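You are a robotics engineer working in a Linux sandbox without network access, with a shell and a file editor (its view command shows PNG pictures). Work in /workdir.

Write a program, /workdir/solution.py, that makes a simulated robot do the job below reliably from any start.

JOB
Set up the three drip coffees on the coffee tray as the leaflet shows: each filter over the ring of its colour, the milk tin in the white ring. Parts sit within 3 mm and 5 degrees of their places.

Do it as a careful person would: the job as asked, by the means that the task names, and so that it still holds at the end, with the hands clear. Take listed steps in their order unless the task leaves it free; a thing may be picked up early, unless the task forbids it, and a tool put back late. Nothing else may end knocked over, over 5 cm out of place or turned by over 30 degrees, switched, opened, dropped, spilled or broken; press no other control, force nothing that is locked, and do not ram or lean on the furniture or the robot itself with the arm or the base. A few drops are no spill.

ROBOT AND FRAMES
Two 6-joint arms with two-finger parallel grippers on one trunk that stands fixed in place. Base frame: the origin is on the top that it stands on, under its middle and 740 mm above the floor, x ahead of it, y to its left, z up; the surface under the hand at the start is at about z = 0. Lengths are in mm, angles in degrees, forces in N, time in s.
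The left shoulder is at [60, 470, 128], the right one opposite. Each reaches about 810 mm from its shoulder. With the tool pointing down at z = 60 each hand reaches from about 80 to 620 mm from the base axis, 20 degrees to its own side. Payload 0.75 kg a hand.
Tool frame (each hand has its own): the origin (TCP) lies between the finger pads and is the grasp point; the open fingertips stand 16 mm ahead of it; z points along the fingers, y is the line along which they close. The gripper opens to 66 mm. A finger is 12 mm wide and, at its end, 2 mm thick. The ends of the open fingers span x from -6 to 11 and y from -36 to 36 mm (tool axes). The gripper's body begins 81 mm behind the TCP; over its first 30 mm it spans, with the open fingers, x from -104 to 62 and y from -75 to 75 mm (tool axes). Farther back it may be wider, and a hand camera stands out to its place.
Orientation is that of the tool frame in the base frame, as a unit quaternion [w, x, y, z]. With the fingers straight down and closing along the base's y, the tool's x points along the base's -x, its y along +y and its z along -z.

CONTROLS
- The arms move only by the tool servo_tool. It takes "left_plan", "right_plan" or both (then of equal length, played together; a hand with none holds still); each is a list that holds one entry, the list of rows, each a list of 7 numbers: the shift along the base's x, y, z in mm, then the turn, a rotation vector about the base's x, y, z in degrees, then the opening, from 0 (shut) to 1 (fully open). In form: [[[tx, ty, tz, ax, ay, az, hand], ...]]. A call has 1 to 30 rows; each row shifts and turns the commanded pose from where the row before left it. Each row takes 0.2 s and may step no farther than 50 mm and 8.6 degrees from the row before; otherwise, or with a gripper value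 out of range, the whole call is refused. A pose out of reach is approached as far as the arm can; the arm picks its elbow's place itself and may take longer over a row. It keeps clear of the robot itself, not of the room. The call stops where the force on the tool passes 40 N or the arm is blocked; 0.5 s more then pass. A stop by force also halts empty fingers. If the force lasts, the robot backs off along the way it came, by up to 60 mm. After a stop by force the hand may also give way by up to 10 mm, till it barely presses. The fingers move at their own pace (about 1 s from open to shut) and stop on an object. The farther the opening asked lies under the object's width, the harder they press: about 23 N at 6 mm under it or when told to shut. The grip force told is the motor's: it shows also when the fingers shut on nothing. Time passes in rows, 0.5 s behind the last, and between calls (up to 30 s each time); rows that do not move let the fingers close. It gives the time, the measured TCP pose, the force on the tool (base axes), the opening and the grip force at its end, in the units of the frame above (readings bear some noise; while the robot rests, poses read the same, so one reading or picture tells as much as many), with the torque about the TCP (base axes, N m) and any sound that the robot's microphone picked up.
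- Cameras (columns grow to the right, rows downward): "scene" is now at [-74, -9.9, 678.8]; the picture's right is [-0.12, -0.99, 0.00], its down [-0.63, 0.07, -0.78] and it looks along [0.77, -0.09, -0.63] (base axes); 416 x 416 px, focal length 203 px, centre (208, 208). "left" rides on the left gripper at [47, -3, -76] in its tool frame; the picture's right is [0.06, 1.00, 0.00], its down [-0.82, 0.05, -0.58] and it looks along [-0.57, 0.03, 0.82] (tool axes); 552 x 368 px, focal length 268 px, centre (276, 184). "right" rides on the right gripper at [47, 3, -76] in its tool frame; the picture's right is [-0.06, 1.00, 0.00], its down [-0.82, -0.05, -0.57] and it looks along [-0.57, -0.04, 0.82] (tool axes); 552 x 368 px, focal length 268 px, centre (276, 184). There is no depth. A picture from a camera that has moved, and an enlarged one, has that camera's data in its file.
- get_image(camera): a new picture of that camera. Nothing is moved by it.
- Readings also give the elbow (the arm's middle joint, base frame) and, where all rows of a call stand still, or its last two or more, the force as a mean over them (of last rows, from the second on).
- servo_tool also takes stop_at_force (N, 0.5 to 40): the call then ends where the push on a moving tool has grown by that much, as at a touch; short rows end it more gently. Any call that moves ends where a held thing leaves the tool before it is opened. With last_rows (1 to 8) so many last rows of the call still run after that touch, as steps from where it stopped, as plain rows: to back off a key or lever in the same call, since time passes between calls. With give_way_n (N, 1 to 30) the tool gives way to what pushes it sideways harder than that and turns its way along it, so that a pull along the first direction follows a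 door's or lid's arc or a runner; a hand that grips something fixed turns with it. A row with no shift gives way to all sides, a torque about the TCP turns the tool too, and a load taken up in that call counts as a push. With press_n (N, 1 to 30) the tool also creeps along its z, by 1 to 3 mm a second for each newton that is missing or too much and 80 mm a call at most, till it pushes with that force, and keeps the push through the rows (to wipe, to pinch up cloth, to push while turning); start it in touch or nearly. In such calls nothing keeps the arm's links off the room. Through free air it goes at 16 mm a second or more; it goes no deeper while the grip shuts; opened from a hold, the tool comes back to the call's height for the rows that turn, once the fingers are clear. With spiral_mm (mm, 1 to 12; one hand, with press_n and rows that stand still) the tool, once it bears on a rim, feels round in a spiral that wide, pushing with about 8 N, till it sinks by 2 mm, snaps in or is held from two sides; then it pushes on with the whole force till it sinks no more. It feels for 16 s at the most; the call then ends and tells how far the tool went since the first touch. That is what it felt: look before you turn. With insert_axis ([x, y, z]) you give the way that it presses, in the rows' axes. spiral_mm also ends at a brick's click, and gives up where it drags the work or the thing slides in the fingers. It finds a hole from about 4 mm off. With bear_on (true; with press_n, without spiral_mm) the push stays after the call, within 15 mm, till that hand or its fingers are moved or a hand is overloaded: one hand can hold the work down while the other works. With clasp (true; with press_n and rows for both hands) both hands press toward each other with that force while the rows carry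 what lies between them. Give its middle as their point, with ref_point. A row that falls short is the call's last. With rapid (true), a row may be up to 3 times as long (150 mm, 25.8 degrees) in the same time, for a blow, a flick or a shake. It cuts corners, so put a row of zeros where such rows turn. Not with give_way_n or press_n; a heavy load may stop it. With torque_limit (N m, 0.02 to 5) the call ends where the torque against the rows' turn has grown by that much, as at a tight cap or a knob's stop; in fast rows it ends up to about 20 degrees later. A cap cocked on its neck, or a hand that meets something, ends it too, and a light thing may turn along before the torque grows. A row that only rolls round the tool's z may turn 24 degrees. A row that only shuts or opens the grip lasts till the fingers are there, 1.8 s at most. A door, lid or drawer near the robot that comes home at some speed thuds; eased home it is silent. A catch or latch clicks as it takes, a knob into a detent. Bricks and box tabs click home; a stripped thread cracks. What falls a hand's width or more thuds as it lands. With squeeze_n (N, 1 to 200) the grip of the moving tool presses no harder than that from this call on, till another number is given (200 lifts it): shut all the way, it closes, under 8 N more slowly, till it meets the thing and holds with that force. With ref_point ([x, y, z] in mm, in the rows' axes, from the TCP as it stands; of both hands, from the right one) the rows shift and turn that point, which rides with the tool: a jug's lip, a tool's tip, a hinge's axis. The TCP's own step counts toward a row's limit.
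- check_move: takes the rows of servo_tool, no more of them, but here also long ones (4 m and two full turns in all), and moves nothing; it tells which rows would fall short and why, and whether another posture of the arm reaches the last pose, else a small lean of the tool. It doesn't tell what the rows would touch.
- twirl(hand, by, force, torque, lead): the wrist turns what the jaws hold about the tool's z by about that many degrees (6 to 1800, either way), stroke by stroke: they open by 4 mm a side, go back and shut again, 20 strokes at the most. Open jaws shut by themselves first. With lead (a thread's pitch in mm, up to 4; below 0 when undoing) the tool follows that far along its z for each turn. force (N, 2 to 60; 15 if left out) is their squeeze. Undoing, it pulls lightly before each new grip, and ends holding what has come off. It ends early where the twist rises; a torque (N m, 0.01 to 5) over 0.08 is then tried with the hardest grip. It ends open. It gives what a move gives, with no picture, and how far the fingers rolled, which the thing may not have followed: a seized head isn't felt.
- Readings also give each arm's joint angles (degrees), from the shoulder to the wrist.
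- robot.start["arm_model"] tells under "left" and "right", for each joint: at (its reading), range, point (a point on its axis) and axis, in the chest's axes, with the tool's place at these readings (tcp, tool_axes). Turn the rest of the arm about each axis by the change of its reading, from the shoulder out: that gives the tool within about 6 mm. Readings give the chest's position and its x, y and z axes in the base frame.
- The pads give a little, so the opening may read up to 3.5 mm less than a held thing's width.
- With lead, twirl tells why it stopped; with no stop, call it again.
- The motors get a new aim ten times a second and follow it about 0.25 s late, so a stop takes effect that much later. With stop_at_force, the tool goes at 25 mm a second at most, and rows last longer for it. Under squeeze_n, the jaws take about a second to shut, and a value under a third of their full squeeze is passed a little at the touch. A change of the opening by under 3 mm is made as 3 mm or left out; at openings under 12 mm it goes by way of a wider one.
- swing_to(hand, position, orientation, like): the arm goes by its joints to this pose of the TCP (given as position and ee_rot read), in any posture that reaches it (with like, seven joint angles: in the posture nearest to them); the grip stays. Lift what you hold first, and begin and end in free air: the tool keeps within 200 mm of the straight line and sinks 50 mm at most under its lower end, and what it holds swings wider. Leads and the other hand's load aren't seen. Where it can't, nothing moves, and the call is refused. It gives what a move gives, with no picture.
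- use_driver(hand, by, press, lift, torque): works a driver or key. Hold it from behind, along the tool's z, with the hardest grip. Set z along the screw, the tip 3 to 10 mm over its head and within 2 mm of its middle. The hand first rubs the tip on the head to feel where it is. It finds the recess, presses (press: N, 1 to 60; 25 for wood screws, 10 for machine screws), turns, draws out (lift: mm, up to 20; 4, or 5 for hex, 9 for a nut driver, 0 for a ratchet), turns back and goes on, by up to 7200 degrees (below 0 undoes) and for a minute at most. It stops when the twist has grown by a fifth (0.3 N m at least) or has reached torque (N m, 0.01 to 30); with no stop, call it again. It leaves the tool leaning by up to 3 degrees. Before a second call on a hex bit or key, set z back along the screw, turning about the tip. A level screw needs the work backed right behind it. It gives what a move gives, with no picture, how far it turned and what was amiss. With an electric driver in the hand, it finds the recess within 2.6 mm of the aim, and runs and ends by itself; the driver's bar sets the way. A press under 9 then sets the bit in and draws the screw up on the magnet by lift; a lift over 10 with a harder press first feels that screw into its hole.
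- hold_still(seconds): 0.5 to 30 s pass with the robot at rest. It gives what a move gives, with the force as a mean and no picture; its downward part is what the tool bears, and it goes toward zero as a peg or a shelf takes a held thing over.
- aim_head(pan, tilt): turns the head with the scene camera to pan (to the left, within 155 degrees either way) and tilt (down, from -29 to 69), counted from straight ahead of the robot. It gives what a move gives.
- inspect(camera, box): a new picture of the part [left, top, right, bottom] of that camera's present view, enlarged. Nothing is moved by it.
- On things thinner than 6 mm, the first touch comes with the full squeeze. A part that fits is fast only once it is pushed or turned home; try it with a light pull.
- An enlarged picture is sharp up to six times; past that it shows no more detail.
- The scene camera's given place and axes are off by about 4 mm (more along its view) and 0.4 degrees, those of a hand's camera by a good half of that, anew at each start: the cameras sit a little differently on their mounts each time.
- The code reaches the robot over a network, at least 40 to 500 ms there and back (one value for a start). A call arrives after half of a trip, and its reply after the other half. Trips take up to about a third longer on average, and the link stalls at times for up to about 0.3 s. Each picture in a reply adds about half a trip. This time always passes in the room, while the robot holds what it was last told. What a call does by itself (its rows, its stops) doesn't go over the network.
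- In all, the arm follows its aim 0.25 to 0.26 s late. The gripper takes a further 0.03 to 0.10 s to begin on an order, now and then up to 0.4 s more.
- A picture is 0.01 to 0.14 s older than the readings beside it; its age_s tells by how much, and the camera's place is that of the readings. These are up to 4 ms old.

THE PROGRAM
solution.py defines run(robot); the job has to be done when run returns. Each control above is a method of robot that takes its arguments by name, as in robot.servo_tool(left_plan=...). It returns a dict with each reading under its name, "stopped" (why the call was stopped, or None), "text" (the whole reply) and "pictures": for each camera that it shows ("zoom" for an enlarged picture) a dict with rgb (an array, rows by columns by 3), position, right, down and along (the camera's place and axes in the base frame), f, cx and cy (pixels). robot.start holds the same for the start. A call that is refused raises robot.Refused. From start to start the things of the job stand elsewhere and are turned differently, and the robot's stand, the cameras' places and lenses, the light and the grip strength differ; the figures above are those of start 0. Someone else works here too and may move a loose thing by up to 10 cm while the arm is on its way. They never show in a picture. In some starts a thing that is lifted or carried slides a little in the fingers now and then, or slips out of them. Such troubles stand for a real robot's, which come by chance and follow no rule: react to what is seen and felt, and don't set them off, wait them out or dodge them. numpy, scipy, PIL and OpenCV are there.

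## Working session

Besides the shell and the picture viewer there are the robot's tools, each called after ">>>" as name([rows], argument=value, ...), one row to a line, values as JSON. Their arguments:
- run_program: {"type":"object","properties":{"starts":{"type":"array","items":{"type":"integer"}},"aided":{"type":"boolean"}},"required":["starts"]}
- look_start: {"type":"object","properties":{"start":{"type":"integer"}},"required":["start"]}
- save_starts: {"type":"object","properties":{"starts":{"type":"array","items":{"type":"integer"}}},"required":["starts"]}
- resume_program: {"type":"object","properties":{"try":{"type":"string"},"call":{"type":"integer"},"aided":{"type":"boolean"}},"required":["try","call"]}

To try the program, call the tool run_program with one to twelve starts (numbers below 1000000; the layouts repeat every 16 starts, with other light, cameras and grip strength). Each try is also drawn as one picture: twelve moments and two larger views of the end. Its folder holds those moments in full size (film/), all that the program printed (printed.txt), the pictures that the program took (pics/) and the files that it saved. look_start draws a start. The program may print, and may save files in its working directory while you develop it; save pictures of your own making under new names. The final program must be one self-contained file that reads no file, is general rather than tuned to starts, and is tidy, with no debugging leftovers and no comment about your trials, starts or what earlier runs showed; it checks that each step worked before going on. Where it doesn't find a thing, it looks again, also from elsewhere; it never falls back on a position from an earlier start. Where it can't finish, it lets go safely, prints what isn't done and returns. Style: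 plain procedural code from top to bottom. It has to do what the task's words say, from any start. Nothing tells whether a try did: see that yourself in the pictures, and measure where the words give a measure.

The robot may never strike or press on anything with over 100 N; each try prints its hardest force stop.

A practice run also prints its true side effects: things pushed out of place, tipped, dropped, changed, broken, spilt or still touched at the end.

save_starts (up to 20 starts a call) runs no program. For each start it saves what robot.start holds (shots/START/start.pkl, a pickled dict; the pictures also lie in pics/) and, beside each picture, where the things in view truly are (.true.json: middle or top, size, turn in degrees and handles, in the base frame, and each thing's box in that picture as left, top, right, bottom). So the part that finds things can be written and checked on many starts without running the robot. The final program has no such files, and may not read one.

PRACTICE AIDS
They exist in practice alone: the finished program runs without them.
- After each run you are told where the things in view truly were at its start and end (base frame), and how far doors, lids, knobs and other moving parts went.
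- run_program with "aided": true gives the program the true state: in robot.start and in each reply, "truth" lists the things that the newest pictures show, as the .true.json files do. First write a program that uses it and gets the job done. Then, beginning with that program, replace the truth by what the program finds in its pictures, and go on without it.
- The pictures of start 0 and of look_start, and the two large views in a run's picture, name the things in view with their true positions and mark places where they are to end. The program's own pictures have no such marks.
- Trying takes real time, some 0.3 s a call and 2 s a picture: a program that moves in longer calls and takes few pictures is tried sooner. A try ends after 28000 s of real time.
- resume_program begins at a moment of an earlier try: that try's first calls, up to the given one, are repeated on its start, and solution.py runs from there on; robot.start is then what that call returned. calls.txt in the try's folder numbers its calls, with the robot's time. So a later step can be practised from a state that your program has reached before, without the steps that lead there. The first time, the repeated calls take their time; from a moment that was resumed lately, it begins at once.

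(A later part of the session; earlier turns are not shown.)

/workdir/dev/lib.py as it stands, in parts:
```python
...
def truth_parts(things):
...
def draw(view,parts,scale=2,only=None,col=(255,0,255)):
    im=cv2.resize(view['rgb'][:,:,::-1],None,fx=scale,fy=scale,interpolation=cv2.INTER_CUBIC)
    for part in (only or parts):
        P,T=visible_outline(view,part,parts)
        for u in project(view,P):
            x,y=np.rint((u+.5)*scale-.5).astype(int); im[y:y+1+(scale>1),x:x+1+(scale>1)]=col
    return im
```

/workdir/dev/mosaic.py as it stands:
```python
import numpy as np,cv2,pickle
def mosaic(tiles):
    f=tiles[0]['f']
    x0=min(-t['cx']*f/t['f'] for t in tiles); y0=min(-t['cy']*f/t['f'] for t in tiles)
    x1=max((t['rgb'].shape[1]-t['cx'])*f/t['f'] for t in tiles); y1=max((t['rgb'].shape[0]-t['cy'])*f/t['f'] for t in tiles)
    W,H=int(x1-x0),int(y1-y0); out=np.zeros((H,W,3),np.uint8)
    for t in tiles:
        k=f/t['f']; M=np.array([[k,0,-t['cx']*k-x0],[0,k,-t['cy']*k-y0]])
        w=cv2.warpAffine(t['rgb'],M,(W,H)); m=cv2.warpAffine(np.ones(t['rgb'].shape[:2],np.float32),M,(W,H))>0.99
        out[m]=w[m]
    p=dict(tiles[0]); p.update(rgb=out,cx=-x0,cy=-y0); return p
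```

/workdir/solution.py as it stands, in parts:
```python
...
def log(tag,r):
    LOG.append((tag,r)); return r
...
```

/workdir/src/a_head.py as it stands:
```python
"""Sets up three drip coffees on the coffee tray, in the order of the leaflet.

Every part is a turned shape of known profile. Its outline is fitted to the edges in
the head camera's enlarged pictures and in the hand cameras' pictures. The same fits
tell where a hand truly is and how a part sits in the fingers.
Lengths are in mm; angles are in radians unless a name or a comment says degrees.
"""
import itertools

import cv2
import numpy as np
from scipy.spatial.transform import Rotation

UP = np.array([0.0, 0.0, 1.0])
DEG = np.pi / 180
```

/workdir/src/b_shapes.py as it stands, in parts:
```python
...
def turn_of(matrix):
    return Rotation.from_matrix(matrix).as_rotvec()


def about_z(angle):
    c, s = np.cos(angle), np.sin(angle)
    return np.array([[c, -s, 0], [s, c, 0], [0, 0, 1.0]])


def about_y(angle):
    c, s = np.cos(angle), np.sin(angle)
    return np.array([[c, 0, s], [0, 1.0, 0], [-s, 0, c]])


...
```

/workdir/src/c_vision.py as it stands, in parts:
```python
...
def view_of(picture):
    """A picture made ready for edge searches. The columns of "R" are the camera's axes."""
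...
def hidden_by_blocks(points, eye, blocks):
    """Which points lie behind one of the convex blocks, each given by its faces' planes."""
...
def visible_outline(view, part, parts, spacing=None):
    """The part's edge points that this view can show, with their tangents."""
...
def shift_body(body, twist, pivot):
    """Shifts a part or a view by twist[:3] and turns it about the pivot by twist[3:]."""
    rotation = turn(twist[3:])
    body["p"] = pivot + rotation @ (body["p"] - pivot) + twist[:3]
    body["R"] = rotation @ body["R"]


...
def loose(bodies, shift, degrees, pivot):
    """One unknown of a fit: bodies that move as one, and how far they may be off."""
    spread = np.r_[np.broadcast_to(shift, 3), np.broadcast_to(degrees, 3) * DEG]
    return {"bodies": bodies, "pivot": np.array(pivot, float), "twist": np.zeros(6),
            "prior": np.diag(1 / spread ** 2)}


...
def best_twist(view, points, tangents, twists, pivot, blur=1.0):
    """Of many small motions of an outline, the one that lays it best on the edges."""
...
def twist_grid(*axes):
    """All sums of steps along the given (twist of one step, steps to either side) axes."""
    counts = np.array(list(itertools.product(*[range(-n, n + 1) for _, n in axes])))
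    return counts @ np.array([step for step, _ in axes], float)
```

>>> run_program(starts=[0,1,2,4,7,8,10,13], aided=true)

```text
start 0: the program ran to its end; ended at 80 s after 72 calls; force stops 0; side effects: none; picture: runs/007_start0/film.png
truly, at the start (base frame, mm): coffee tray middle [482.0, -20.0, 21.0], turned 90.0 degrees; small drip glass middle [408.0, -449.0, 44.0], turned -159.0 degrees; red drip plate middle [502.0, -277.0, 17.0], turned 90.0 degrees; red filter chamber middle [397.0, 139.0, 39.0], turned 180.0 degrees; coffee press disc middle [653.0, -69.0, 24.0], turned -146.0 degrees; red filter lid middle [590.0, 188.0, 23.0], turned 76.0 degrees; small drip glass middle [375.0, -281.0, 48.0], turned 84.0 degrees; gold drip plate middle [502.0, 139.0, 17.0], turned 90.0 degrees; gold filter chamber middle [397.0, -179.0, 39.0], turned 180.0 degrees; coffee press disc middle [607.0, -277.0, 24.0], turned 90.0 degrees; gold filter lid middle [649.0, -352.0, 23.0], turned 163.0 degrees; small drip glass middle [489.0, 252.0, 48.0], turned -20.0 degrees; teal drip plate middle [607.0, -179.0, 17.0], turned 90.0 degrees; teal filter chamber middle [494.0, -417.0, 39.0], turned 95.0 degrees; coffee press disc middle [682.0, 233.0, 20.0], turned -5.0 degrees; teal filter lid middle [588.0, 324.0, 23.0], turned 67.0 degrees
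truly, at the end (base frame, mm): coffee tray middle [482.0, -20.0, 21.0], turned 90.0 degrees; small drip glass middle [408.0, -449.0, 44.0], turned -159.0 degrees; red drip plate middle [502.0, -277.0, 17.0], turned 90.0 degrees; red filter chamber middle [397.0, 139.0, 39.0], turned 180.0 degrees; coffee press disc middle [653.0, -69.0, 24.0], turned -146.0 degrees; red filter lid middle [590.0, 188.0, 23.0], turned 76.0 degrees; small drip glass middle [375.0, -281.0, 48.0], turned 84.0 degrees; gold drip plate middle [502.0, 139.0, 17.0], turned 90.0 degrees; gold filter chamber middle [397.0, -179.0, 39.0], turned 180.0 degrees; coffee press disc middle [607.0, -277.0, 24.0], turned 90.0 degrees; gold filter lid middle [649.0, -352.0, 23.0], turned 163.0 degrees; small drip glass middle [489.0, 252.0, 48.0], turned -20.0 degrees; teal drip plate middle [607.0, -179.0, 17.0], turned 90.0 degrees; teal filter chamber middle [494.0, -417.0, 39.0], turned 95.0 degrees; coffee press disc middle [682.0, 233.0, 20.0], turned -5.0 degrees; teal filter lid middle [588.0, 324.0, 23.0], turned 67.0 degrees

start 1: the program ran to its end; ended at 69 s after 49 calls; force stops 0; side effects: none; picture: runs/007_start1/film.png
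truly, at the start (base frame, mm): coffee tray middle [482.0, -120.0, 21.0], turned 90.0 degrees; small drip glass middle [407.0, -514.0, 48.0], turned -143.0 degrees; red drip plate middle [505.0, -387.0, 17.0], turned -174.0 degrees; red filter chamber middle [397.0, 39.0, 39.0], turned 180.0 degrees; coffee press disc middle [532.0, -284.0, 24.0], turned -9.0 degrees; red filter lid middle [669.0, -38.0, 21.0], turned 145.0 degrees; small drip glass middle [355.0, -391.0, 48.0], turned -126.0 degrees; gold drip plate middle [502.0, 39.0, 17.0], turned 90.0 degrees; gold filter chamber middle [401.0, -299.0, 39.0], turned -6.0 degrees; coffee press disc middle [628.0, -412.0, 24.0], turned -177.0 degrees; gold filter lid middle [613.0, -547.0, 15.0], turned 148.0 degrees; small drip glass middle [604.0, 231.0, 48.0], turned -70.0 degrees; teal drip plate middle [667.0, -211.0, 15.0], turned 45.0 degrees; teal filter chamber middle [502.0, -475.0, 39.0], turned 180.0 degrees; coffee press disc middle [319.0, 170.0, 20.0], turned 58.0 degrees; teal filter lid middle [593.0, 135.0, 23.0], turned 179.0 degrees
truly, at the end (base frame, mm): coffee tray middle [482.0, -120.0, 21.0], turned 90.0 degrees; small drip glass middle [407.0, -514.0, 48.0], turned -143.0 degrees; red drip plate middle [505.0, -387.0, 17.0], turned -174.0 degrees; red filter chamber middle [397.0, 39.0, 39.0], turned 180.0 degrees; coffee press disc middle [532.0, -284.0, 24.0], turned -9.0 degrees; red filter lid middle [669.0, -38.0, 21.0], turned 145.0 degrees; small drip glass middle [355.0, -391.0, 48.0], turned -126.0 degrees; gold drip plate middle [502.0, 39.0, 17.0], turned 90.0 degrees; gold filter chamber middle [401.0, -299.0, 39.0], turned -6.0 degrees; coffee press disc middle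 [628.0, -412.0, 24.0], turned -177.0 degrees; gold filter lid middle [613.0, -547.0, 15.0], turned 148.0 degrees; small drip glass middle [604.0, 231.0, 48.0], turned -70.0 degrees; teal drip plate middle [667.0, -211.0, 15.0], turned 45.0 degrees; teal filter chamber middle [502.0, -475.0, 39.0], turned 180.0 degrees; coffee press disc middle [319.0, 170.0, 20.0], turned 58.0 degrees; teal filter lid middle [593.0, 135.0, 23.0], turned 179.0 degrees

start 2: the program ran to its end; ended at 57 s after 51 calls; force stops 0; side effects: none; picture: runs/007_start2/film.png
truly, at the start (base frame, mm): coffee tray middle [482.0, -20.0, 21.0], turned 90.0 degrees; small drip glass middle [376.0, -445.0, 40.0], turned 10.0 degrees; red drip plate middle [502.0, -277.0, 17.0], turned 90.0 degrees; red filter chamber middle [391.0, 130.0, 39.0], turned 2.0 degrees; coffee press disc middle [483.0, -183.0, 24.0], turned 155.0 degrees; red filter lid middle [670.0, -22.0, 21.0], turned 14.0 degrees; small drip glass middle [390.0, -322.0, 48.0], turned 105.0 degrees; gold drip plate middle [502.0, 139.0, 17.0], turned 90.0 degrees; gold filter chamber middle [397.0, -179.0, 39.0], turned 180.0 degrees; coffee press disc middle [617.0, -308.0, 24.0], turned -168.0 degrees; small drip glass middle [364.0, 251.0, 48.0], turned -65.0 degrees; teal drip plate middle [635.0, -201.0, 17.0], turned 119.0 degrees; teal filter chamber middle [513.0, -440.0, 35.0], turned 72.0 degrees; coffee press disc middle [578.0, 293.0, 24.0], turned -59.0 degrees; teal filter lid middle [502.0, 237.0, 23.0], turned 90.0 degrees; small milk tin middle [677.0, 253.0, 31.0], turned -128.0 degrees
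truly, at the end (base frame, mm): coffee tray middle [482.0, -20.0, 21.0], turned 90.0 degrees; small drip glass middle [376.0, -445.0, 40.0], turned 10.0 degrees; red drip plate middle [502.0, -277.0, 17.0], turned 90.0 degrees; red filter chamber middle [391.0, 130.0, 39.0], turned 2.0 degrees; coffee press disc middle [483.0, -183.0, 24.0], turned 155.0 degrees; red filter lid middle [670.0, -22.0, 21.0], turned 14.0 degrees; small drip glass middle [390.0, -322.0, 48.0], turned 105.0 degrees; gold drip plate middle [502.0, 139.0, 17.0], turned 90.0 degrees; gold filter chamber middle [397.0, -179.0, 39.0], turned 180.0 degrees; coffee press disc middle [617.0, -308.0, 24.0], turned -168.0 degrees; gold filter lid middle [622.0, -446.0, 15.0], turned -81.0 degrees; small drip glass middle [364.0, 251.0, 48.0], turned -65.0 degrees; teal drip plate middle [635.0, -201.0, 17.0], turned 119.0 degrees; teal filter chamber middle [513.0, -440.0, 35.0], turned 72.0 degrees; coffee press disc middle [578.0, 293.0, 24.0], turned -59.0 degrees; teal filter lid middle [502.0, 237.0, 23.0], turned 90.0 degrees

start 4: the program ran to its end; ended at 60 s after 49 calls; force stops 0; side effects: none; picture: runs/007_start4/film.png
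truly, at the start (base frame, mm): coffee tray middle [482.0, -70.0, 21.0], turned 90.0 degrees; small drip glass middle [403.0, -458.0, 48.0], turned 119.0 degrees; red drip plate middle [502.0, -327.0, 17.0], turned 90.0 degrees; red filter chamber middle [397.0, 89.0, 39.0], turned 180.0 degrees; coffee press disc middle [486.0, -236.0, 24.0], turned -82.0 degrees; red filter lid middle [658.0, 106.0, 23.0], turned -149.0 degrees; small drip glass middle [361.0, -358.0, 48.0], turned 120.0 degrees; gold drip plate middle [502.0, 89.0, 17.0], turned 90.0 degrees; gold filter chamber middle [397.0, -229.0, 39.0], turned 180.0 degrees; coffee press disc middle [607.0, -327.0, 24.0], turned 90.0 degrees; gold filter lid middle [645.0, -486.0, 19.0], turned -9.0 degrees; small drip glass middle [346.0, 192.0, 48.0], turned 60.0 degrees; teal drip plate middle [667.0, -202.0, 15.0], turned -26.0 degrees; teal filter chamber middle [518.0, -483.0, 36.0], turned -115.0 degrees; coffee press disc middle [672.0, 222.0, 22.0], turned 165.0 degrees; teal filter lid middle [502.0, 187.0, 23.0], turned 90.0 degrees
truly, at the end (base frame, mm): coffee tray middle [482.0, -70.0, 21.0], turned 90.0 degrees; small drip glass middle [403.0, -458.0, 48.0], turned 119.0 degrees; red drip plate middle [502.0, -327.0, 17.0], turned 90.0 degrees; red filter chamber middle [397.0, 89.0, 39.0], turned 180.0 degrees; coffee press disc middle [486.0, -236.0, 24.0], turned -82.0 degrees; red filter lid middle [658.0, 106.0, 23.0], turned -149.0 degrees; small drip glass middle [361.0, -358.0, 48.0], turned 120.0 degrees; gold drip plate middle [502.0, 89.0, 17.0], turned 90.0 degrees; gold filter chamber middle [397.0, -229.0, 39.0], turned 180.0 degrees; coffee press disc middle [607.0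, -327.0, 24.0], turned 90.0 degrees; gold filter lid middle [645.0, -486.0, 19.0], turned -9.0 degrees; small drip glass middle [346.0, 192.0, 48.0], turned 60.0 degrees; teal drip plate middle [667.0, -202.0, 15.0], turned -26.0 degrees; teal filter chamber middle [518.0, -483.0, 36.0], turned -115.0 degrees; coffee press disc middle [672.0, 222.0, 22.0], turned 165.0 degrees; teal filter lid middle [502.0, 187.0, 23.0], turned 90.0 degrees

start 7: the program ran to its end; ended at 52 s after 51 calls; force stops 0; side effects: none; picture: runs/007_start7/film.png
truly, at the start (base frame, mm): coffee tray middle [482.0, -20.0, 21.0], turned 90.0 degrees; small drip glass middle [365.0, -443.0, 44.0], turned -145.0 degrees; red drip plate middle [502.0, -277.0, 17.0], turned 90.0 degrees; red filter chamber middle [361.0, 181.0, 39.0], turned -73.0 degrees; coffee press disc middle [502.0, -179.0, 24.0], turned 90.0 degrees; red filter lid middle [638.0, 159.0, 23.0], turned 34.0 degrees; small drip glass middle [376.0, -279.0, 48.0], turned 177.0 degrees; gold drip plate middle [502.0, 139.0, 17.0], turned 90.0 degrees; gold filter chamber middle [382.0, -178.0, 39.0], turned -82.0 degrees; coffee press disc middle [592.0, -290.0, 24.0], turned -81.0 degrees; gold filter lid middle [618.0, -446.0, 15.0], turned -123.0 degrees; small drip glass middle [470.0, 240.0, 48.0], turned -75.0 degrees; teal drip plate middle [660.0, -137.0, 17.0], turned 149.0 degrees; teal filter chamber middle [506.0, -413.0, 39.0], turned -24.0 degrees; coffee press disc middle [684.0, 291.0, 20.0], turned -36.0 degrees; teal filter lid middle [551.0, 326.0, 23.0], turned 90.0 degrees
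truly, at the end (base frame, mm): coffee tray middle [482.0, -20.0, 21.0], turned 90.0 degrees; small drip glass middle [365.0, -443.0, 44.0], turned -145.0 degrees; red drip plate middle [502.0, -277.0, 17.0], turned 90.0 degrees; red filter chamber middle [361.0, 181.0, 39.0], turned -73.0 degrees; coffee press disc middle [502.0, -179.0, 24.0], turned 90.0 degrees; red filter lid middle [638.0, 159.0, 23.0], turned 34.0 degrees; small drip glass middle [376.0, -279.0, 48.0], turned 177.0 degrees; gold drip plate middle [502.0, 139.0, 17.0], turned 90.0 degrees; gold filter chamber middle [382.0, -178.0, 39.0], turned -82.0 degrees; coffee press disc middle [592.0, -290.0, 24.0], turned -81.0 degrees; gold filter lid middle [618.0, -446.0, 15.0], turned -123.0 degrees; small drip glass middle [470.0, 240.0, 48.0], turned -75.0 degrees; teal drip plate middle [660.0, -137.0, 17.0], turned 149.0 degrees; teal filter chamber middle [506.0, -413.0, 39.0], turned -24.0 degrees; coffee press disc middle [684.0, 291.0, 20.0], turned -36.0 degrees; teal filter lid middle [551.0, 326.0, 23.0], turned 90.0 degrees

start 8: the program ran to its end; ended at 61 s after 51 calls; force stops 0; side effects: none; picture: runs/007_start8/film.png
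truly, at the start (base frame, mm): coffee tray middle [482.0, -20.0, 21.0], turned 90.0 degrees; small drip glass middle [380.0, -435.0, 45.0], turned -63.0 degrees; red drip plate middle [502.0, -277.0, 17.0], turned 90.0 degrees; red filter chamber middle [397.0, 139.0, 39.0], turned 180.0 degrees; coffee press disc middle [536.0, -166.0, 24.0], turned 173.0 degrees; red filter lid middle [661.0, -23.0, 23.0], turned 41.0 degrees; small drip glass middle [401.0, -321.0, 48.0], turned -81.0 degrees; gold drip plate middle [502.0, 139.0, 17.0], turned 90.0 degrees; gold filter chamber middle [397.0, -179.0, 39.0], turned 180.0 degrees; coffee press disc middle [607.0, -277.0, 24.0], turned 90.0 degrees; gold filter lid middle [617.0, -415.0, 23.0], turned 132.0 degrees; small drip glass middle [549.0, 373.0, 48.0], turned -161.0 degrees; teal drip plate middle [671.0, -159.0, 14.0], turned -152.0 degrees; teal filter chamber middle [492.0, -450.0, 31.0], turned -93.0 degrees; coffee press disc middle [655.0, 300.0, 24.0], turned 138.0 degrees; teal filter lid middle [502.0, 237.0, 23.0], turned 90.0 degrees
truly, at the end (base frame, mm): coffee tray middle [482.0, -20.0, 21.0], turned 90.0 degrees; small drip glass middle [380.0, -435.0, 45.0], turned -63.0 degrees; red drip plate middle [502.0, -277.0, 17.0], turned 90.0 degrees; red filter chamber middle [397.0, 139.0, 39.0], turned -180.0 degrees; coffee press disc middle [536.0, -166.0, 24.0], turned 173.0 degrees; red filter lid middle [661.0, -23.0, 23.0], turned 41.0 degrees; small drip glass middle [486.0, -350.0, 48.0], turned -81.0 degrees; gold drip plate middle [502.0, 139.0, 17.0], turned 90.0 degrees; gold filter chamber middle [397.0, -179.0, 39.0], turned -180.0 degrees; coffee press disc middle [607.0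, -277.0, 24.0], turned 90.0 degrees; gold filter lid middle [617.0, -415.0, 23.0], turned 132.0 degrees; small drip glass middle [549.0, 373.0, 48.0], turned -161.0 degrees; teal drip plate middle [671.0, -159.0, 14.0], turned -152.0 degrees; teal filter chamber middle [492.0, -450.0, 31.0], turned -93.0 degrees; coffee press disc middle [655.0, 300.0, 24.0], turned 138.0 degrees; teal filter lid middle [502.0, 237.0, 23.0], turned 90.0 degrees

start 10: the program ran to its end; ended at 54 s after 49 calls; force stops 0; side effects: none; picture: runs/007_start10/film.png
truly, at the start (base frame, mm): coffee tray middle [482.0, -70.0, 21.0], turned 90.0 degrees; small drip glass middle [397.0, -425.0, 48.0], turned 90.0 degrees; red drip plate middle [512.0, -334.0, 17.0], turned 105.0 degrees; red filter chamber middle [397.0, 89.0, 39.0], turned 180.0 degrees; coffee press disc middle [673.0, -154.0, 22.0], turned 115.0 degrees; red filter lid middle [653.0, 45.0, 23.0], turned 4.0 degrees; small drip glass middle [397.0, -327.0, 48.0], turned 90.0 degrees; gold drip plate middle [502.0, 89.0, 17.0], turned 90.0 degrees; gold filter chamber middle [396.0, -254.0, 39.0], turned 175.0 degrees; coffee press disc middle [626.0, -390.0, 24.0], turned 61.0 degrees; gold filter lid middle [591.0, -499.0, 15.0], turned 49.0 degrees; small drip glass middle [317.0, 259.0, 44.0], turned 48.0 degrees; teal drip plate middle [628.0, -293.0, 17.0], turned 170.0 degrees; teal filter chamber middle [480.0, -468.0, 39.0], turned 105.0 degrees; coffee press disc middle [417.0, 204.0, 24.0], turned -4.0 degrees; teal filter lid middle [502.0, 187.0, 23.0], turned 90.0 degrees
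truly, at the end (base frame, mm): coffee tray middle [482.0, -70.0, 21.0], turned 90.0 degrees; small drip glass middle [397.0, -425.0, 48.0], turned 90.0 degrees; red drip plate middle [512.0, -334.0, 17.0], turned 105.0 degrees; red filter chamber middle [397.0, 89.0, 39.0], turned 180.0 degrees; coffee press disc middle [673.0, -154.0, 22.0], turned 115.0 degrees; red filter lid middle [653.0, 45.0, 23.0], turned 4.0 degrees; small drip glass middle [397.0, -327.0, 48.0], turned 90.0 degrees; gold drip plate middle [502.0, 89.0, 17.0], turned 90.0 degrees; gold filter chamber middle [396.0, -254.0, 39.0], turned 175.0 degrees; coffee press disc middle [626.0, -390.0, 24.0], turned 61.0 degrees; gold filter lid middle [591.0, -499.0, 15.0], turned 49.0 degrees; small drip glass middle [317.0, 259.0, 44.0], turned 48.0 degrees; teal drip plate middle [628.0, -293.0, 17.0], turned 170.0 degrees; teal filter chamber middle [480.0, -468.0, 39.0], turned 105.0 degrees; coffee press disc middle [417.0, 204.0, 24.0], turned -4.0 degrees; teal filter lid middle [502.0, 187.0, 23.0], turned 90.0 degrees

start 13: the program ran to its end; ended at 60 s after 51 calls; force stops 0; side effects: none; picture: runs/007_start13/film.png
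truly, at the start (base frame, mm): coffee tray middle [482.0, -70.0, 21.0], turned 90.0 degrees; small drip glass middle [390.0, -495.0, 44.0], turned 121.0 degrees; red drip plate middle [502.0, -327.0, 17.0], turned 90.0 degrees; red filter chamber middle [397.0, 89.0, 39.0], turned 180.0 degrees; coffee press disc middle [502.0, -229.0, 24.0], turned 90.0 degrees; red filter lid middle [672.0, 108.0, 20.0], turned 158.0 degrees; small drip glass middle [412.0, -371.0, 48.0], turned 163.0 degrees; gold drip plate middle [668.0, -38.0, 15.0], turned -159.0 degrees; gold filter chamber middle [371.0, -247.0, 39.0], turned 26.0 degrees; coffee press disc middle [609.0, -352.0, 24.0], turned -178.0 degrees; gold filter lid middle [647.0, -442.0, 23.0], turned 26.0 degrees; small drip glass middle [606.0, 282.0, 48.0], turned 122.0 degrees; teal drip plate middle [671.0, -205.0, 14.0], turned -174.0 degrees; teal filter chamber middle [491.0, -482.0, 37.0], turned 172.0 degrees; coffee press disc middle [558.0, 178.0, 24.0], turned -38.0 degrees; teal filter lid middle [415.0, 198.0, 23.0], turned -179.0 degrees
truly, at the end (base frame, mm): coffee tray middle [482.0, -70.0, 21.0], turned 90.0 degrees; small drip glass middle [390.0, -495.0, 44.0], turned 121.0 degrees; red drip plate middle [502.0, -327.0, 17.0], turned 90.0 degrees; red filter chamber middle [397.0, 89.0, 39.0], turned 180.0 degrees; coffee press disc middle [502.0, -229.0, 24.0], turned 90.0 degrees; red filter lid middle [672.0, 108.0, 20.0], turned 158.0 degrees; small drip glass middle [412.0, -371.0, 48.0], turned 163.0 degrees; gold drip plate middle [668.0, -38.0, 15.0], turned -159.0 degrees; gold filter chamber middle [371.0, -247.0, 39.0], turned 26.0 degrees; coffee press disc middle [609.0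, -352.0, 24.0], turned -178.0 degrees; gold filter lid middle [647.0, -442.0, 23.0], turned 26.0 degrees; small drip glass middle [606.0, 282.0, 48.0], turned 122.0 degrees; teal drip plate middle [671.0, -205.0, 14.0], turned -174.0 degrees; teal filter chamber middle [491.0, -482.0, 37.0], turned 172.0 degrees; coffee press disc middle [558.0, 178.0, 24.0], turned -38.0 degrees; teal filter lid middle [415.0, 198.0, 23.0], turned -179.0 degrees
```

```bash
cd /workdir
python3 -c "
import pickle,numpy as np,cv2
L=pickle.load(open('runs/007_start0/log.pkl','rb'))
out=[];out2=[]
for i,(t,r) in enumerate(L):
    if t=='lpic':
        p=r['pictures']['left']
        X=np.array(L[i-1][1]['right_position'])+[0,0,70]
        a=X-p['position']; a[2]=0; D=np.linalg.norm(a); a/=D; rt=np.cross(a,[0,0,1]); rt/=np.linalg.norm(rt); dn=np.cross(a,rt)
        f=D*2; K2=np.array([[f,0,275],[0,f,275-2*(p['position'][2]-X[2])],[0,0,1]]); K=np.array([[p['f'],0,p['cx']],[0,p['f'],p['cy']],[0,0,1]])
        H=K2@np.array([rt,dn,a])@np.array([p['right'],p['down'],p['along']]).T@np.linalg.inv(K)
        g=lambda im:np.uint8(255*(im[:,:,::-1]/255.)**.55)
        out.append(cv2.warpPerspective(g(p['rgb']),H,(552,520),flags=cv2.INTER_CUBIC)); print(D,a,p['position'],X)
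        out2.append(g(L[i+2][1]['pictures']['right']['rgb']))
cv2.imwrite('viz/a.png',np.vstack([np.hstack(out[:3]),np.hstack(out2[:3])]))
"
```

```text
361.3116245016205 [ 0.24826215 -0.96869289  0.        ] [305.8 217.1 270.5] [ 395.5 -132.9  261.4]
359.70357240372243 [ 0.25826822 -0.96607325  0.        ] [305.7 217.1 269.7] [ 398.6 -130.4  261.4]
359.84521672519145 [ 0.25761076 -0.96624878  0.        ] [305.6 217.  269.3] [ 398.3 -130.7  261.2]
358.66692069383816 [ 0.2592935  -0.96579857  0.        ] [305.3 217.  269.2] [ 398.3 -129.4  261.1]
```

View /workdir/viz/a.png

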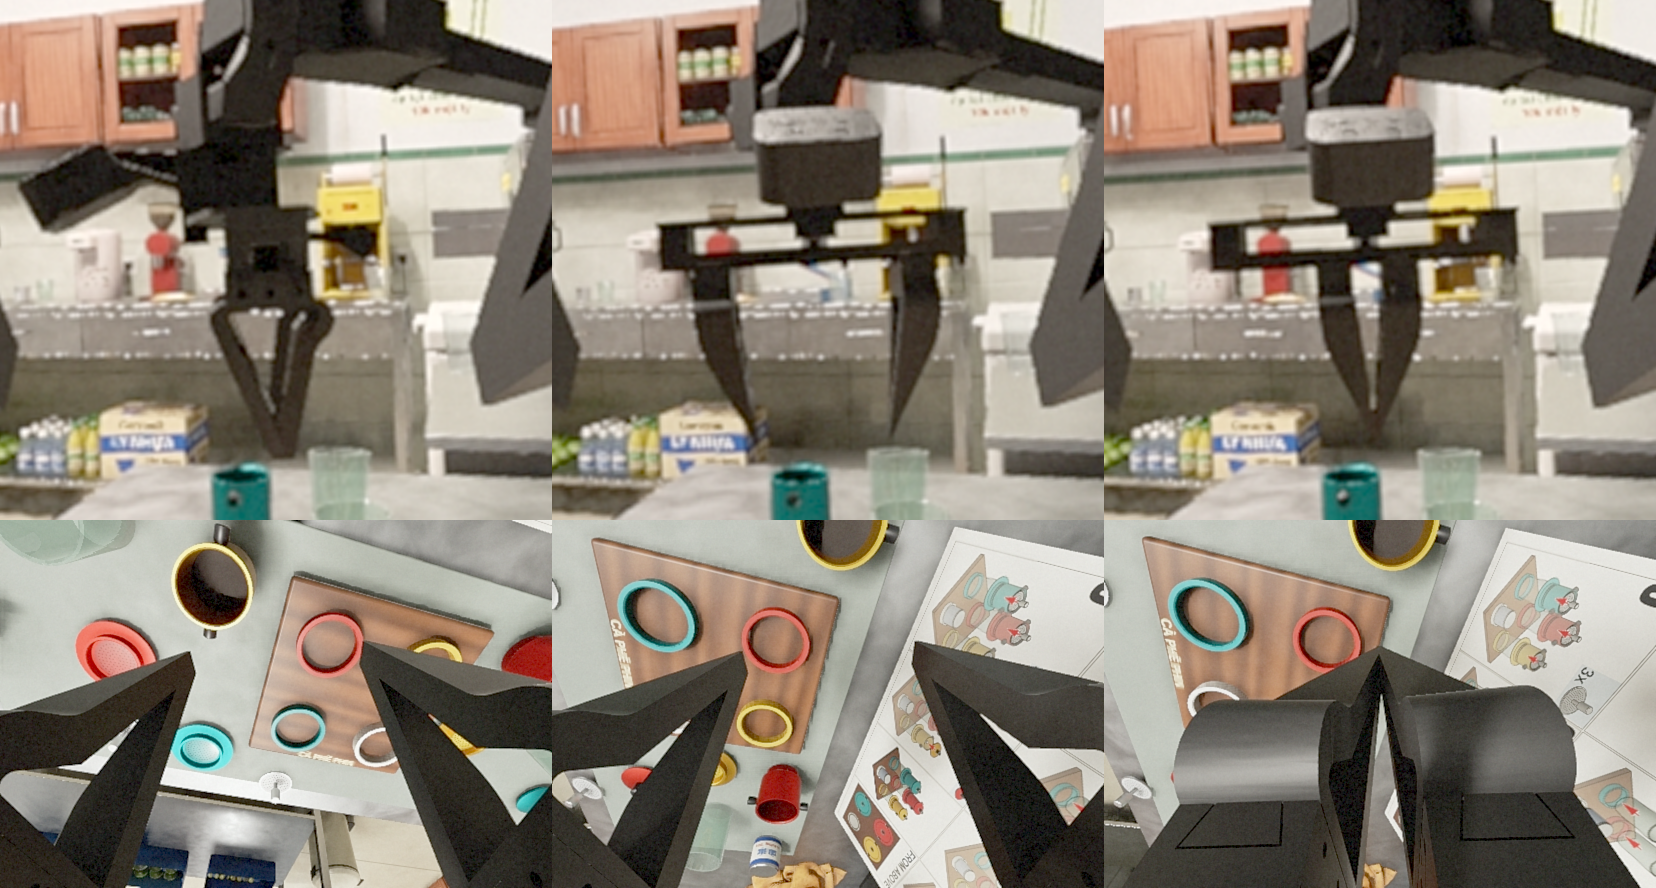

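```bash
cd /workdir; cat > src/d_arm.py <<'EOF'
# ---------------------------------------------------------------- the arm's geometry

HANDS = ("left", "right")
SHOULDER = {"left": np.array([60.0, 470, 128]), "right": np.array([60.0, -470, 128])}
UPPER_ARM, FOREARM, WRIST = 305.9, 300.0, 199.8
ELBOW_OFFSET = 11.31 * DEG
LOWEST = np.array([-170, -100, 13, -170, 8, -170]) * DEG
HIGHEST = np.array([170, 68, 170, 170, 122, 170]) * DEG
FULL_OPENING = 66.0
FINGERTIP = 16.0


def pointing(azimuth, lean):
    """The tool's axes with the fingers leaning from straight down toward the azimuth."""
    return about_z(azimuth) @ about_y(np.pi - lean)


def forward(hand, q):
    """The tool's position and axes, and each joint's axis and a point on it."""
    heading = about_z(q[0])
    elbow = SHOULDER[hand] + heading @ about_y(q[1] + ELBOW_OFFSET)[:, 2] * UPPER_ARM
    forearm = heading @ about_y(q[1] + q[2])
    wrist = elbow + forearm[:, 2] * FOREARM
    rolled = forearm @ about_z(q[3])
    axes = rolled @ about_y(q[4]) @ about_z(q[5])
    joint_axes = np.array([UP, heading[:, 1], heading[:, 1], forearm[:, 2], rolled[:, 1], axes[:, 2]])
    joint_points = np.array([SHOULDER[hand], SHOULDER[hand], elbow, wrist, wrist, wrist])
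    return wrist + axes[:, 2] * WRIST, axes, joint_axes, joint_points


def inverse(hand, position, axes):
    """The joint angles for a pose of the tool, and the reach that is left over."""
    wrist = position - WRIST * axes[:, 2] - SHOULDER[hand]
    heading, out = np.arctan2(wrist[1], wrist[0]), np.hypot(wrist[0], wrist[1])
    span = np.hypot(out, wrist[2])
    cosine = (span ** 2 - UPPER_ARM ** 2 - FOREARM ** 2) / (2 * UPPER_ARM * FOREARM)
    bend = np.arccos(np.clip(cosine, -1, 1))
    raised = np.arctan2(out, wrist[2]) - np.arctan2(FOREARM * np.sin(bend),
                                                    UPPER_ARM + FOREARM * np.cos(bend))
    m = (about_z(heading) @ about_y(raised + bend)).T @ axes
    q = [heading, raised - ELBOW_OFFSET, bend + ELBOW_OFFSET, np.arctan2(m[1, 2], m[0, 2]),
         np.arccos(np.clip(m[2, 2], -1, 1)), np.arctan2(m[2, 1], -m[2, 0])]
    return np.array(q), UPPER_ARM + FOREARM - span


def slab(*levels):
    """The corners of a convex block from levels (z, x from, x to, y from, y to)."""
    return np.array([[x, y, z] for z, x0, x1, y0, y1 in levels
                     for x in (x0, x1) for y in (y0, y1)], float)


def planes_of(corners):
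    return np.unique(np.round(ConvexHull(corners).equations, 5), axis=0)


FINGER = slab((16, -6, 6, 0, 2.5), (-15, -17, 17, 0, 14), (-46, -28, 28, 0, 22), (-70, -22, 22, 0, 22))
GRIPPER = [slab((-68, -22, 22, -77, 77), (-95, -22, 22, -77, 77)),
           slab((-92, -46, 22, -22, 22), (-215, -46, 32, -32, 32)),
           slab((-85, -128, -45, -28, 28), (-132, -128, -45, -28, 28)),
           slab((-70, 20, 62, -14, 14), (-93, 20, 62, -14, 14))]
FINGER_PLANES = planes_of(FINGER)
GRIPPER_PLANES = [planes_of(corners) for corners in GRIPPER]


def gripper_blocks(position, axes, opening, margin, with_body):
    """The gripper as convex blocks in the base frame, to tell what it hides."""
    finger = FINGER_PLANES - np.outer(FINGER_PLANES[:, 1] * opening / 2, [0, 0, 0, 1])
    blocks = [finger, finger * [1, -1, 1, 1]] + (GRIPPER_PLANES if with_body else [])
    normals = [planes[:, :3] @ axes.T for planes in blocks]
    return [np.c_[normal, planes[:, 3] - normal @ position - margin]
            for normal, planes in zip(normals, blocks)]


EOF
sed -i 's/^from scipy.spatial.transform import Rotation/from scipy.spatial import ConvexHull\nfrom scipy.spatial.transform import Rotation/' src/a_head.py
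cat >> dev/lib.py <<'EOF'
def mat(q): return Rotation.from_quat([q[1],q[2],q[3],q[0]]).as_matrix()
def shade(view,im,D=300):
    h,w=view['rgb'].shape[:2]; uu,vv=np.meshgrid(np.arange(w),np.arange(h))
    d=np.c_[(uu.ravel()-view['centre'][0])/view['f'],(vv.ravel()-view['centre'][1])/view['f'],np.ones(h*w)]@view['R'].T
    m=hidden_by_blocks(view['p']+D*d,view['p'],view['blocks']).reshape(h,w).astype(np.uint8)
    m=cv2.resize(m,im.shape[1::-1],interpolation=cv2.INTER_NEAREST)
    cv2.drawContours(im,cv2.findContours(m,cv2.RETR_LIST,cv2.CHAIN_APPROX_NONE)[0],-1,(0,255,0),1); return im
EOF
cat > dev/t2.py <<'EOF'
exec(open('dev/lib.py').read())
ims=[]
L=pickle.load(open('runs/007_start0/log.pkl','rb'))
items=[]
for i,(t,r) in enumerate(L):
    if t=='grip': items.append((r,L[i+3][1]['pictures']['right'],'right',66 if len(items)!=2 else 0))
items=items[1:3]
for s in (1,2,8,13):
    d=pickle.load(open(f'shots/{s}/start.pkl','rb')); h='left' if s<5 else 'right'; items.append((d,d['pictures'][h],h,66))
for r,p,h,op in items:
    w=view_of(p); P=np.array(r[h+'_position']); R=mat(r[h+'_ee_rot']); print((w['p']-P)@R, (R.T@w['R']).ravel())
    w['blocks']=gripper_blocks(P,R,op,0,False)
    ims.append(shade(w,np.uint8(255*(p['rgb'][:,:,::-1]/255.)**.6).copy()))
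cv2.imwrite('viz/a.png',np.vstack([np.hstack(ims[:3]),np.hstack(ims[3:])]))
EOF
python3 dev/t2.py
```

```text
[ 47.18   3.49 -75.42] [-0.06 -0.82 -0.57  1.   -0.05 -0.03 -0.   -0.57  0.82]
[ 46.65   3.56 -75.74] [-0.06 -0.82 -0.57  1.   -0.05 -0.04  0.   -0.57  0.82]
[ 46.13  -3.07 -75.02] [ 0.06 -0.82 -0.57  1.    0.05  0.03 -0.   -0.57  0.82]
[ 46.94  -2.27 -75.21] [ 0.06 -0.82 -0.57  1.    0.05  0.03  0.   -0.57  0.82]
[ 47.5    3.98 -75.6 ] [-0.06 -0.82 -0.57  1.   -0.05 -0.03 -0.   -0.58  0.82]
[ 47.65   2.52 -75.78] [-0.06 -0.82 -0.57  1.   -0.05 -0.04  0.   -0.57  0.82]
```

View /workdir/viz/a.png

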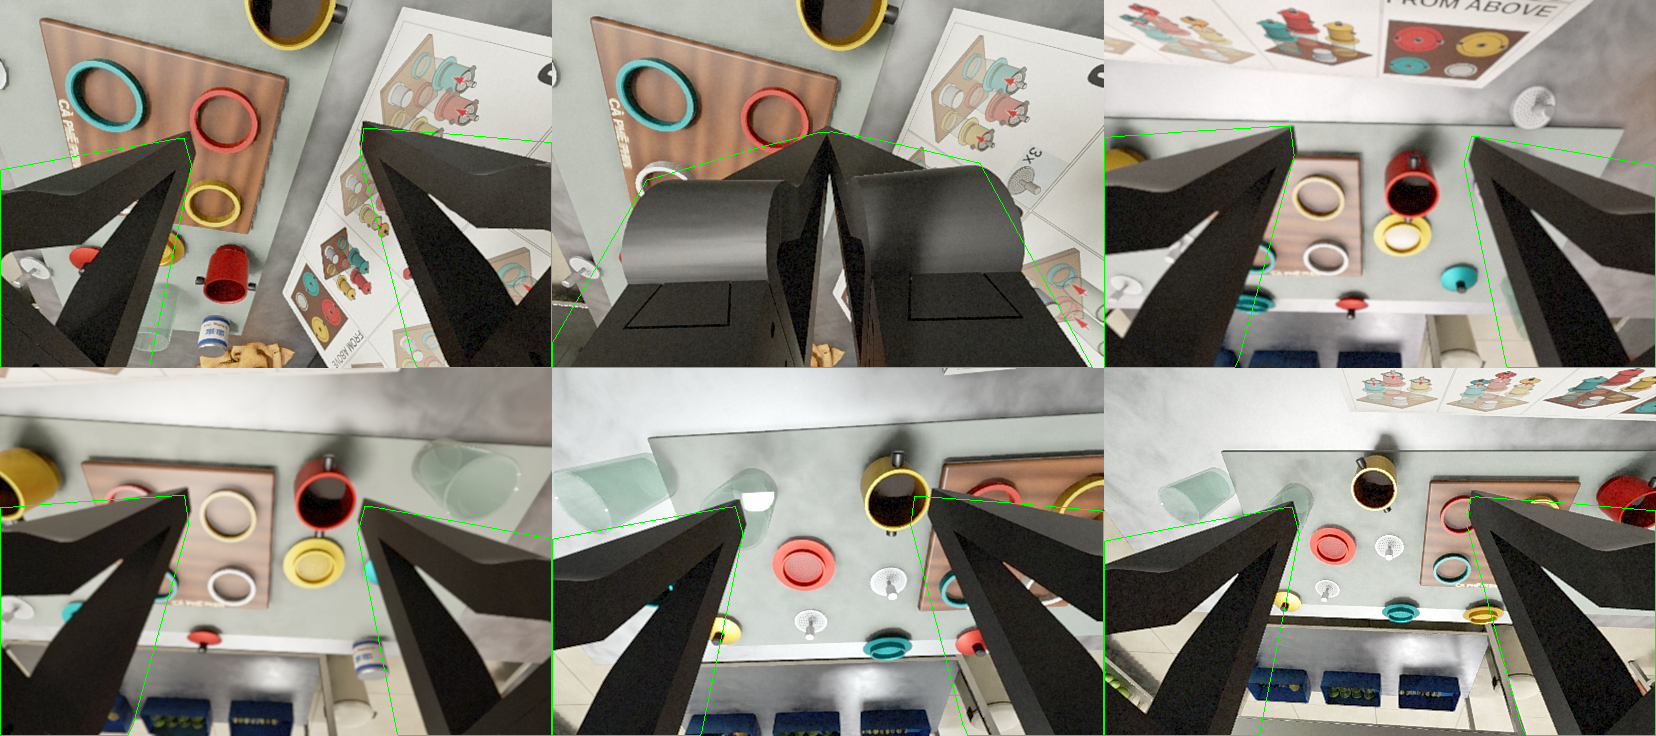

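```bash
cd /workdir; cat > dev/t3.py <<'EOF'
exec(open('dev/lib.py').read())
from mosaic import mosaic
import time
def localise(w,tcp,use,parts):
    PT=[visible_outline(w,p,parts) for p in use]; P=np.vstack([a for a,b in PT]);T=np.vstack([b for a,b in PT])
    ax=w['R'].T*DEG
    tw,s=best_twist(w,P,T,twist_grid((np.r_[0,0,0,ax[0]*.5],14),(np.r_[0,0,0,ax[1]*.5],14),(np.r_[0,0,0,ax[2]*1],5),(np.r_[w['R'][:,2]*6,0,0,0],2)),w['p'],1.5)
    shift_body(w,-tw,w['p'])
    g=[(np.r_[w['R'][:,0]*2,0,0,0],3),(np.r_[w['R'][:,1]*2,0,0,0],3)]
    u=loose([w],8,3,tcp); sup=fit([(w,p) for p in use],[u],parts,(10,8,6,4,3,3,2,1.5,1.5))
    return u,np.average([a for a,b in sup],weights=[b for a,b in sup]),sum(b for a,b in sup)
if __name__=='__main__':
  out=[]
  for s in (0,1,2,4,7,8,10,13):
    L=pickle.load(open(f'runs/007_start{s}/log.pkl','rb'))
    known={}
    for t,r in L[:12]:
        for th in r.get('truth',[]) if not isinstance(r.get('truth'),dict) else r['truth']['things']: known[(th['name'],tuple(th['centre']))]=th
    for i,(t,r) in enumerate(L):
        if t.startswith('pose'):
            h=t.split()[1]; pic=L[i+1][1]['pictures'][h]; w=view_of(pic); tcp=np.array(r[h+'_position']); Rt=mat(r[h+'_ee_rot'])
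            parts=truth_parts(list(known.values())); use=[p for p in parts if not p.get('tilt') and not(s==8 and p['kind']=='glass')]
            for p in parts:
                if p['kind']!='ring' and not p.get('tilt'): p['p'][2]=8 if p['p'][2]>4 else 0
            w['blocks']=gripper_blocks(tcp,Rt,66,2,False); p0,R0=w['p'].copy(),w['R'].copy()
            u,sup,n=localise(w,tcp,use,parts)
            out.append(dict(start=s,hand=h,tcp=tcp,Rt=Rt,p0=p0,R0=R0,view=w,parts=parts,use=use,sup=sup,spread=u['spread'],n=n))
            D=w['R']@R0.T
            if s in (1,8): print(s,h,tcp,'d',w['p']+D@(tcp-p0)-tcp,'rot',turn_of(D)/DEG,'sup %.2f'%sup,n,np.sqrt(np.diag(u['spread']))[:3])
            for k in list(w):
                if isinstance(k,tuple): del w[k]
            w['tones']=w['tones'].astype(np.float16)
  pickle.dump(out,open('/tmp/loc.pkl','wb'))
  print(np.round([o['sup'] for o in out],2))
EOF
time python3 dev/t3.py
```

```text
1 right [ 396.1 -303.9  163. ] d [3.48 0.56 1.49] rot [-1.37 -1.15  4.54] sup 0.82 392 [0.23 0.18 0.3 ]
1 right [ 396.9 -302.2  163.1] d [2.43 1.63 1.19] rot [-1.26 -0.99  4.52] sup 0.77 646 [0.25 0.12 0.34]
1 right [ 396.7 -303.1  163.3] d [3.02 0.95 3.1 ] rot [-2.05 -0.83  4.57] sup 0.80 690 [0.15 0.16 0.15]
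1 right [ 474.1 -430.5  151.9] d [ 2.93 -0.6   2.45] rot [-2.14 -0.46  4.5 ] sup 0.89 444 [0.23 0.32 0.28]
1 right [ 407.8 -113.9  150. ] d [2.52 2.89 5.15] rot [-1.43 -1.34  4.23] sup 0.69 764 [0.39 0.22 0.39]
1 right [ 410.5 -111.4  239.8] d [1.65 2.7  2.19] rot [-1.75 -2.66  3.85] sup 0.77 679 [0.6  0.47 0.34]
1 right [ 495.7 -111.9  162.1] d [1.36 1.36 0.63] rot [-1.34 -2.62  4.23] sup 0.69 403 [0.54 0.39 0.51]
1 right [ 498.8 -109.1  232.2] d [-5.36 -5.76 -1.76] rot [-0.21 -3.25  1.93] sup 0.67 260 [1.22 1.   1.02]
1 right [417.2 -13.2 197.9] d [0.11 4.11 3.3 ] rot [-2.04 -3.23  3.84] sup 0.77 456 [0.38 0.41 0.46]
1 right [ 575.6 -152.2  148.9] d [-3.61  3.92  7.91] rot [-3.71 -3.9   3.8 ] sup 0.54 161 [1.58 0.95 1.79]
1 left [396.  306.  163.5] d [-7.1  -5.96  0.97] rot [-3.39  1.24  1.01] sup 0.56 190 [1.62 1.27 1.39]Traceback (most recent call last):
  File "/workdir/dev/t3.py", line 26, in <module>
    u,sup,n=localise(w,tcp,use,parts)
            ~~~~~~~~^^^^^^^^^^^^^^^^^
  File "/workdir/dev/t3.py", line 11, in localise
    return u,np.average([a for a,b in sup],weights=[b for a,b in sup]),sum(b for a,b in sup)
             ~~~~~~~~~~^^^^^^^^^^^^^^^^^^^^^^^^^^^^^^^^^^^^^^^^^^^^^^^
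    raise ZeroDivisionError(
        "Weights sum to zero, can't be normalized")
ZeroDivisionError: Weights sum to zero, can't be normalized

real	0m21.670s
user	0m24.166s
sys	0m0.623s
```

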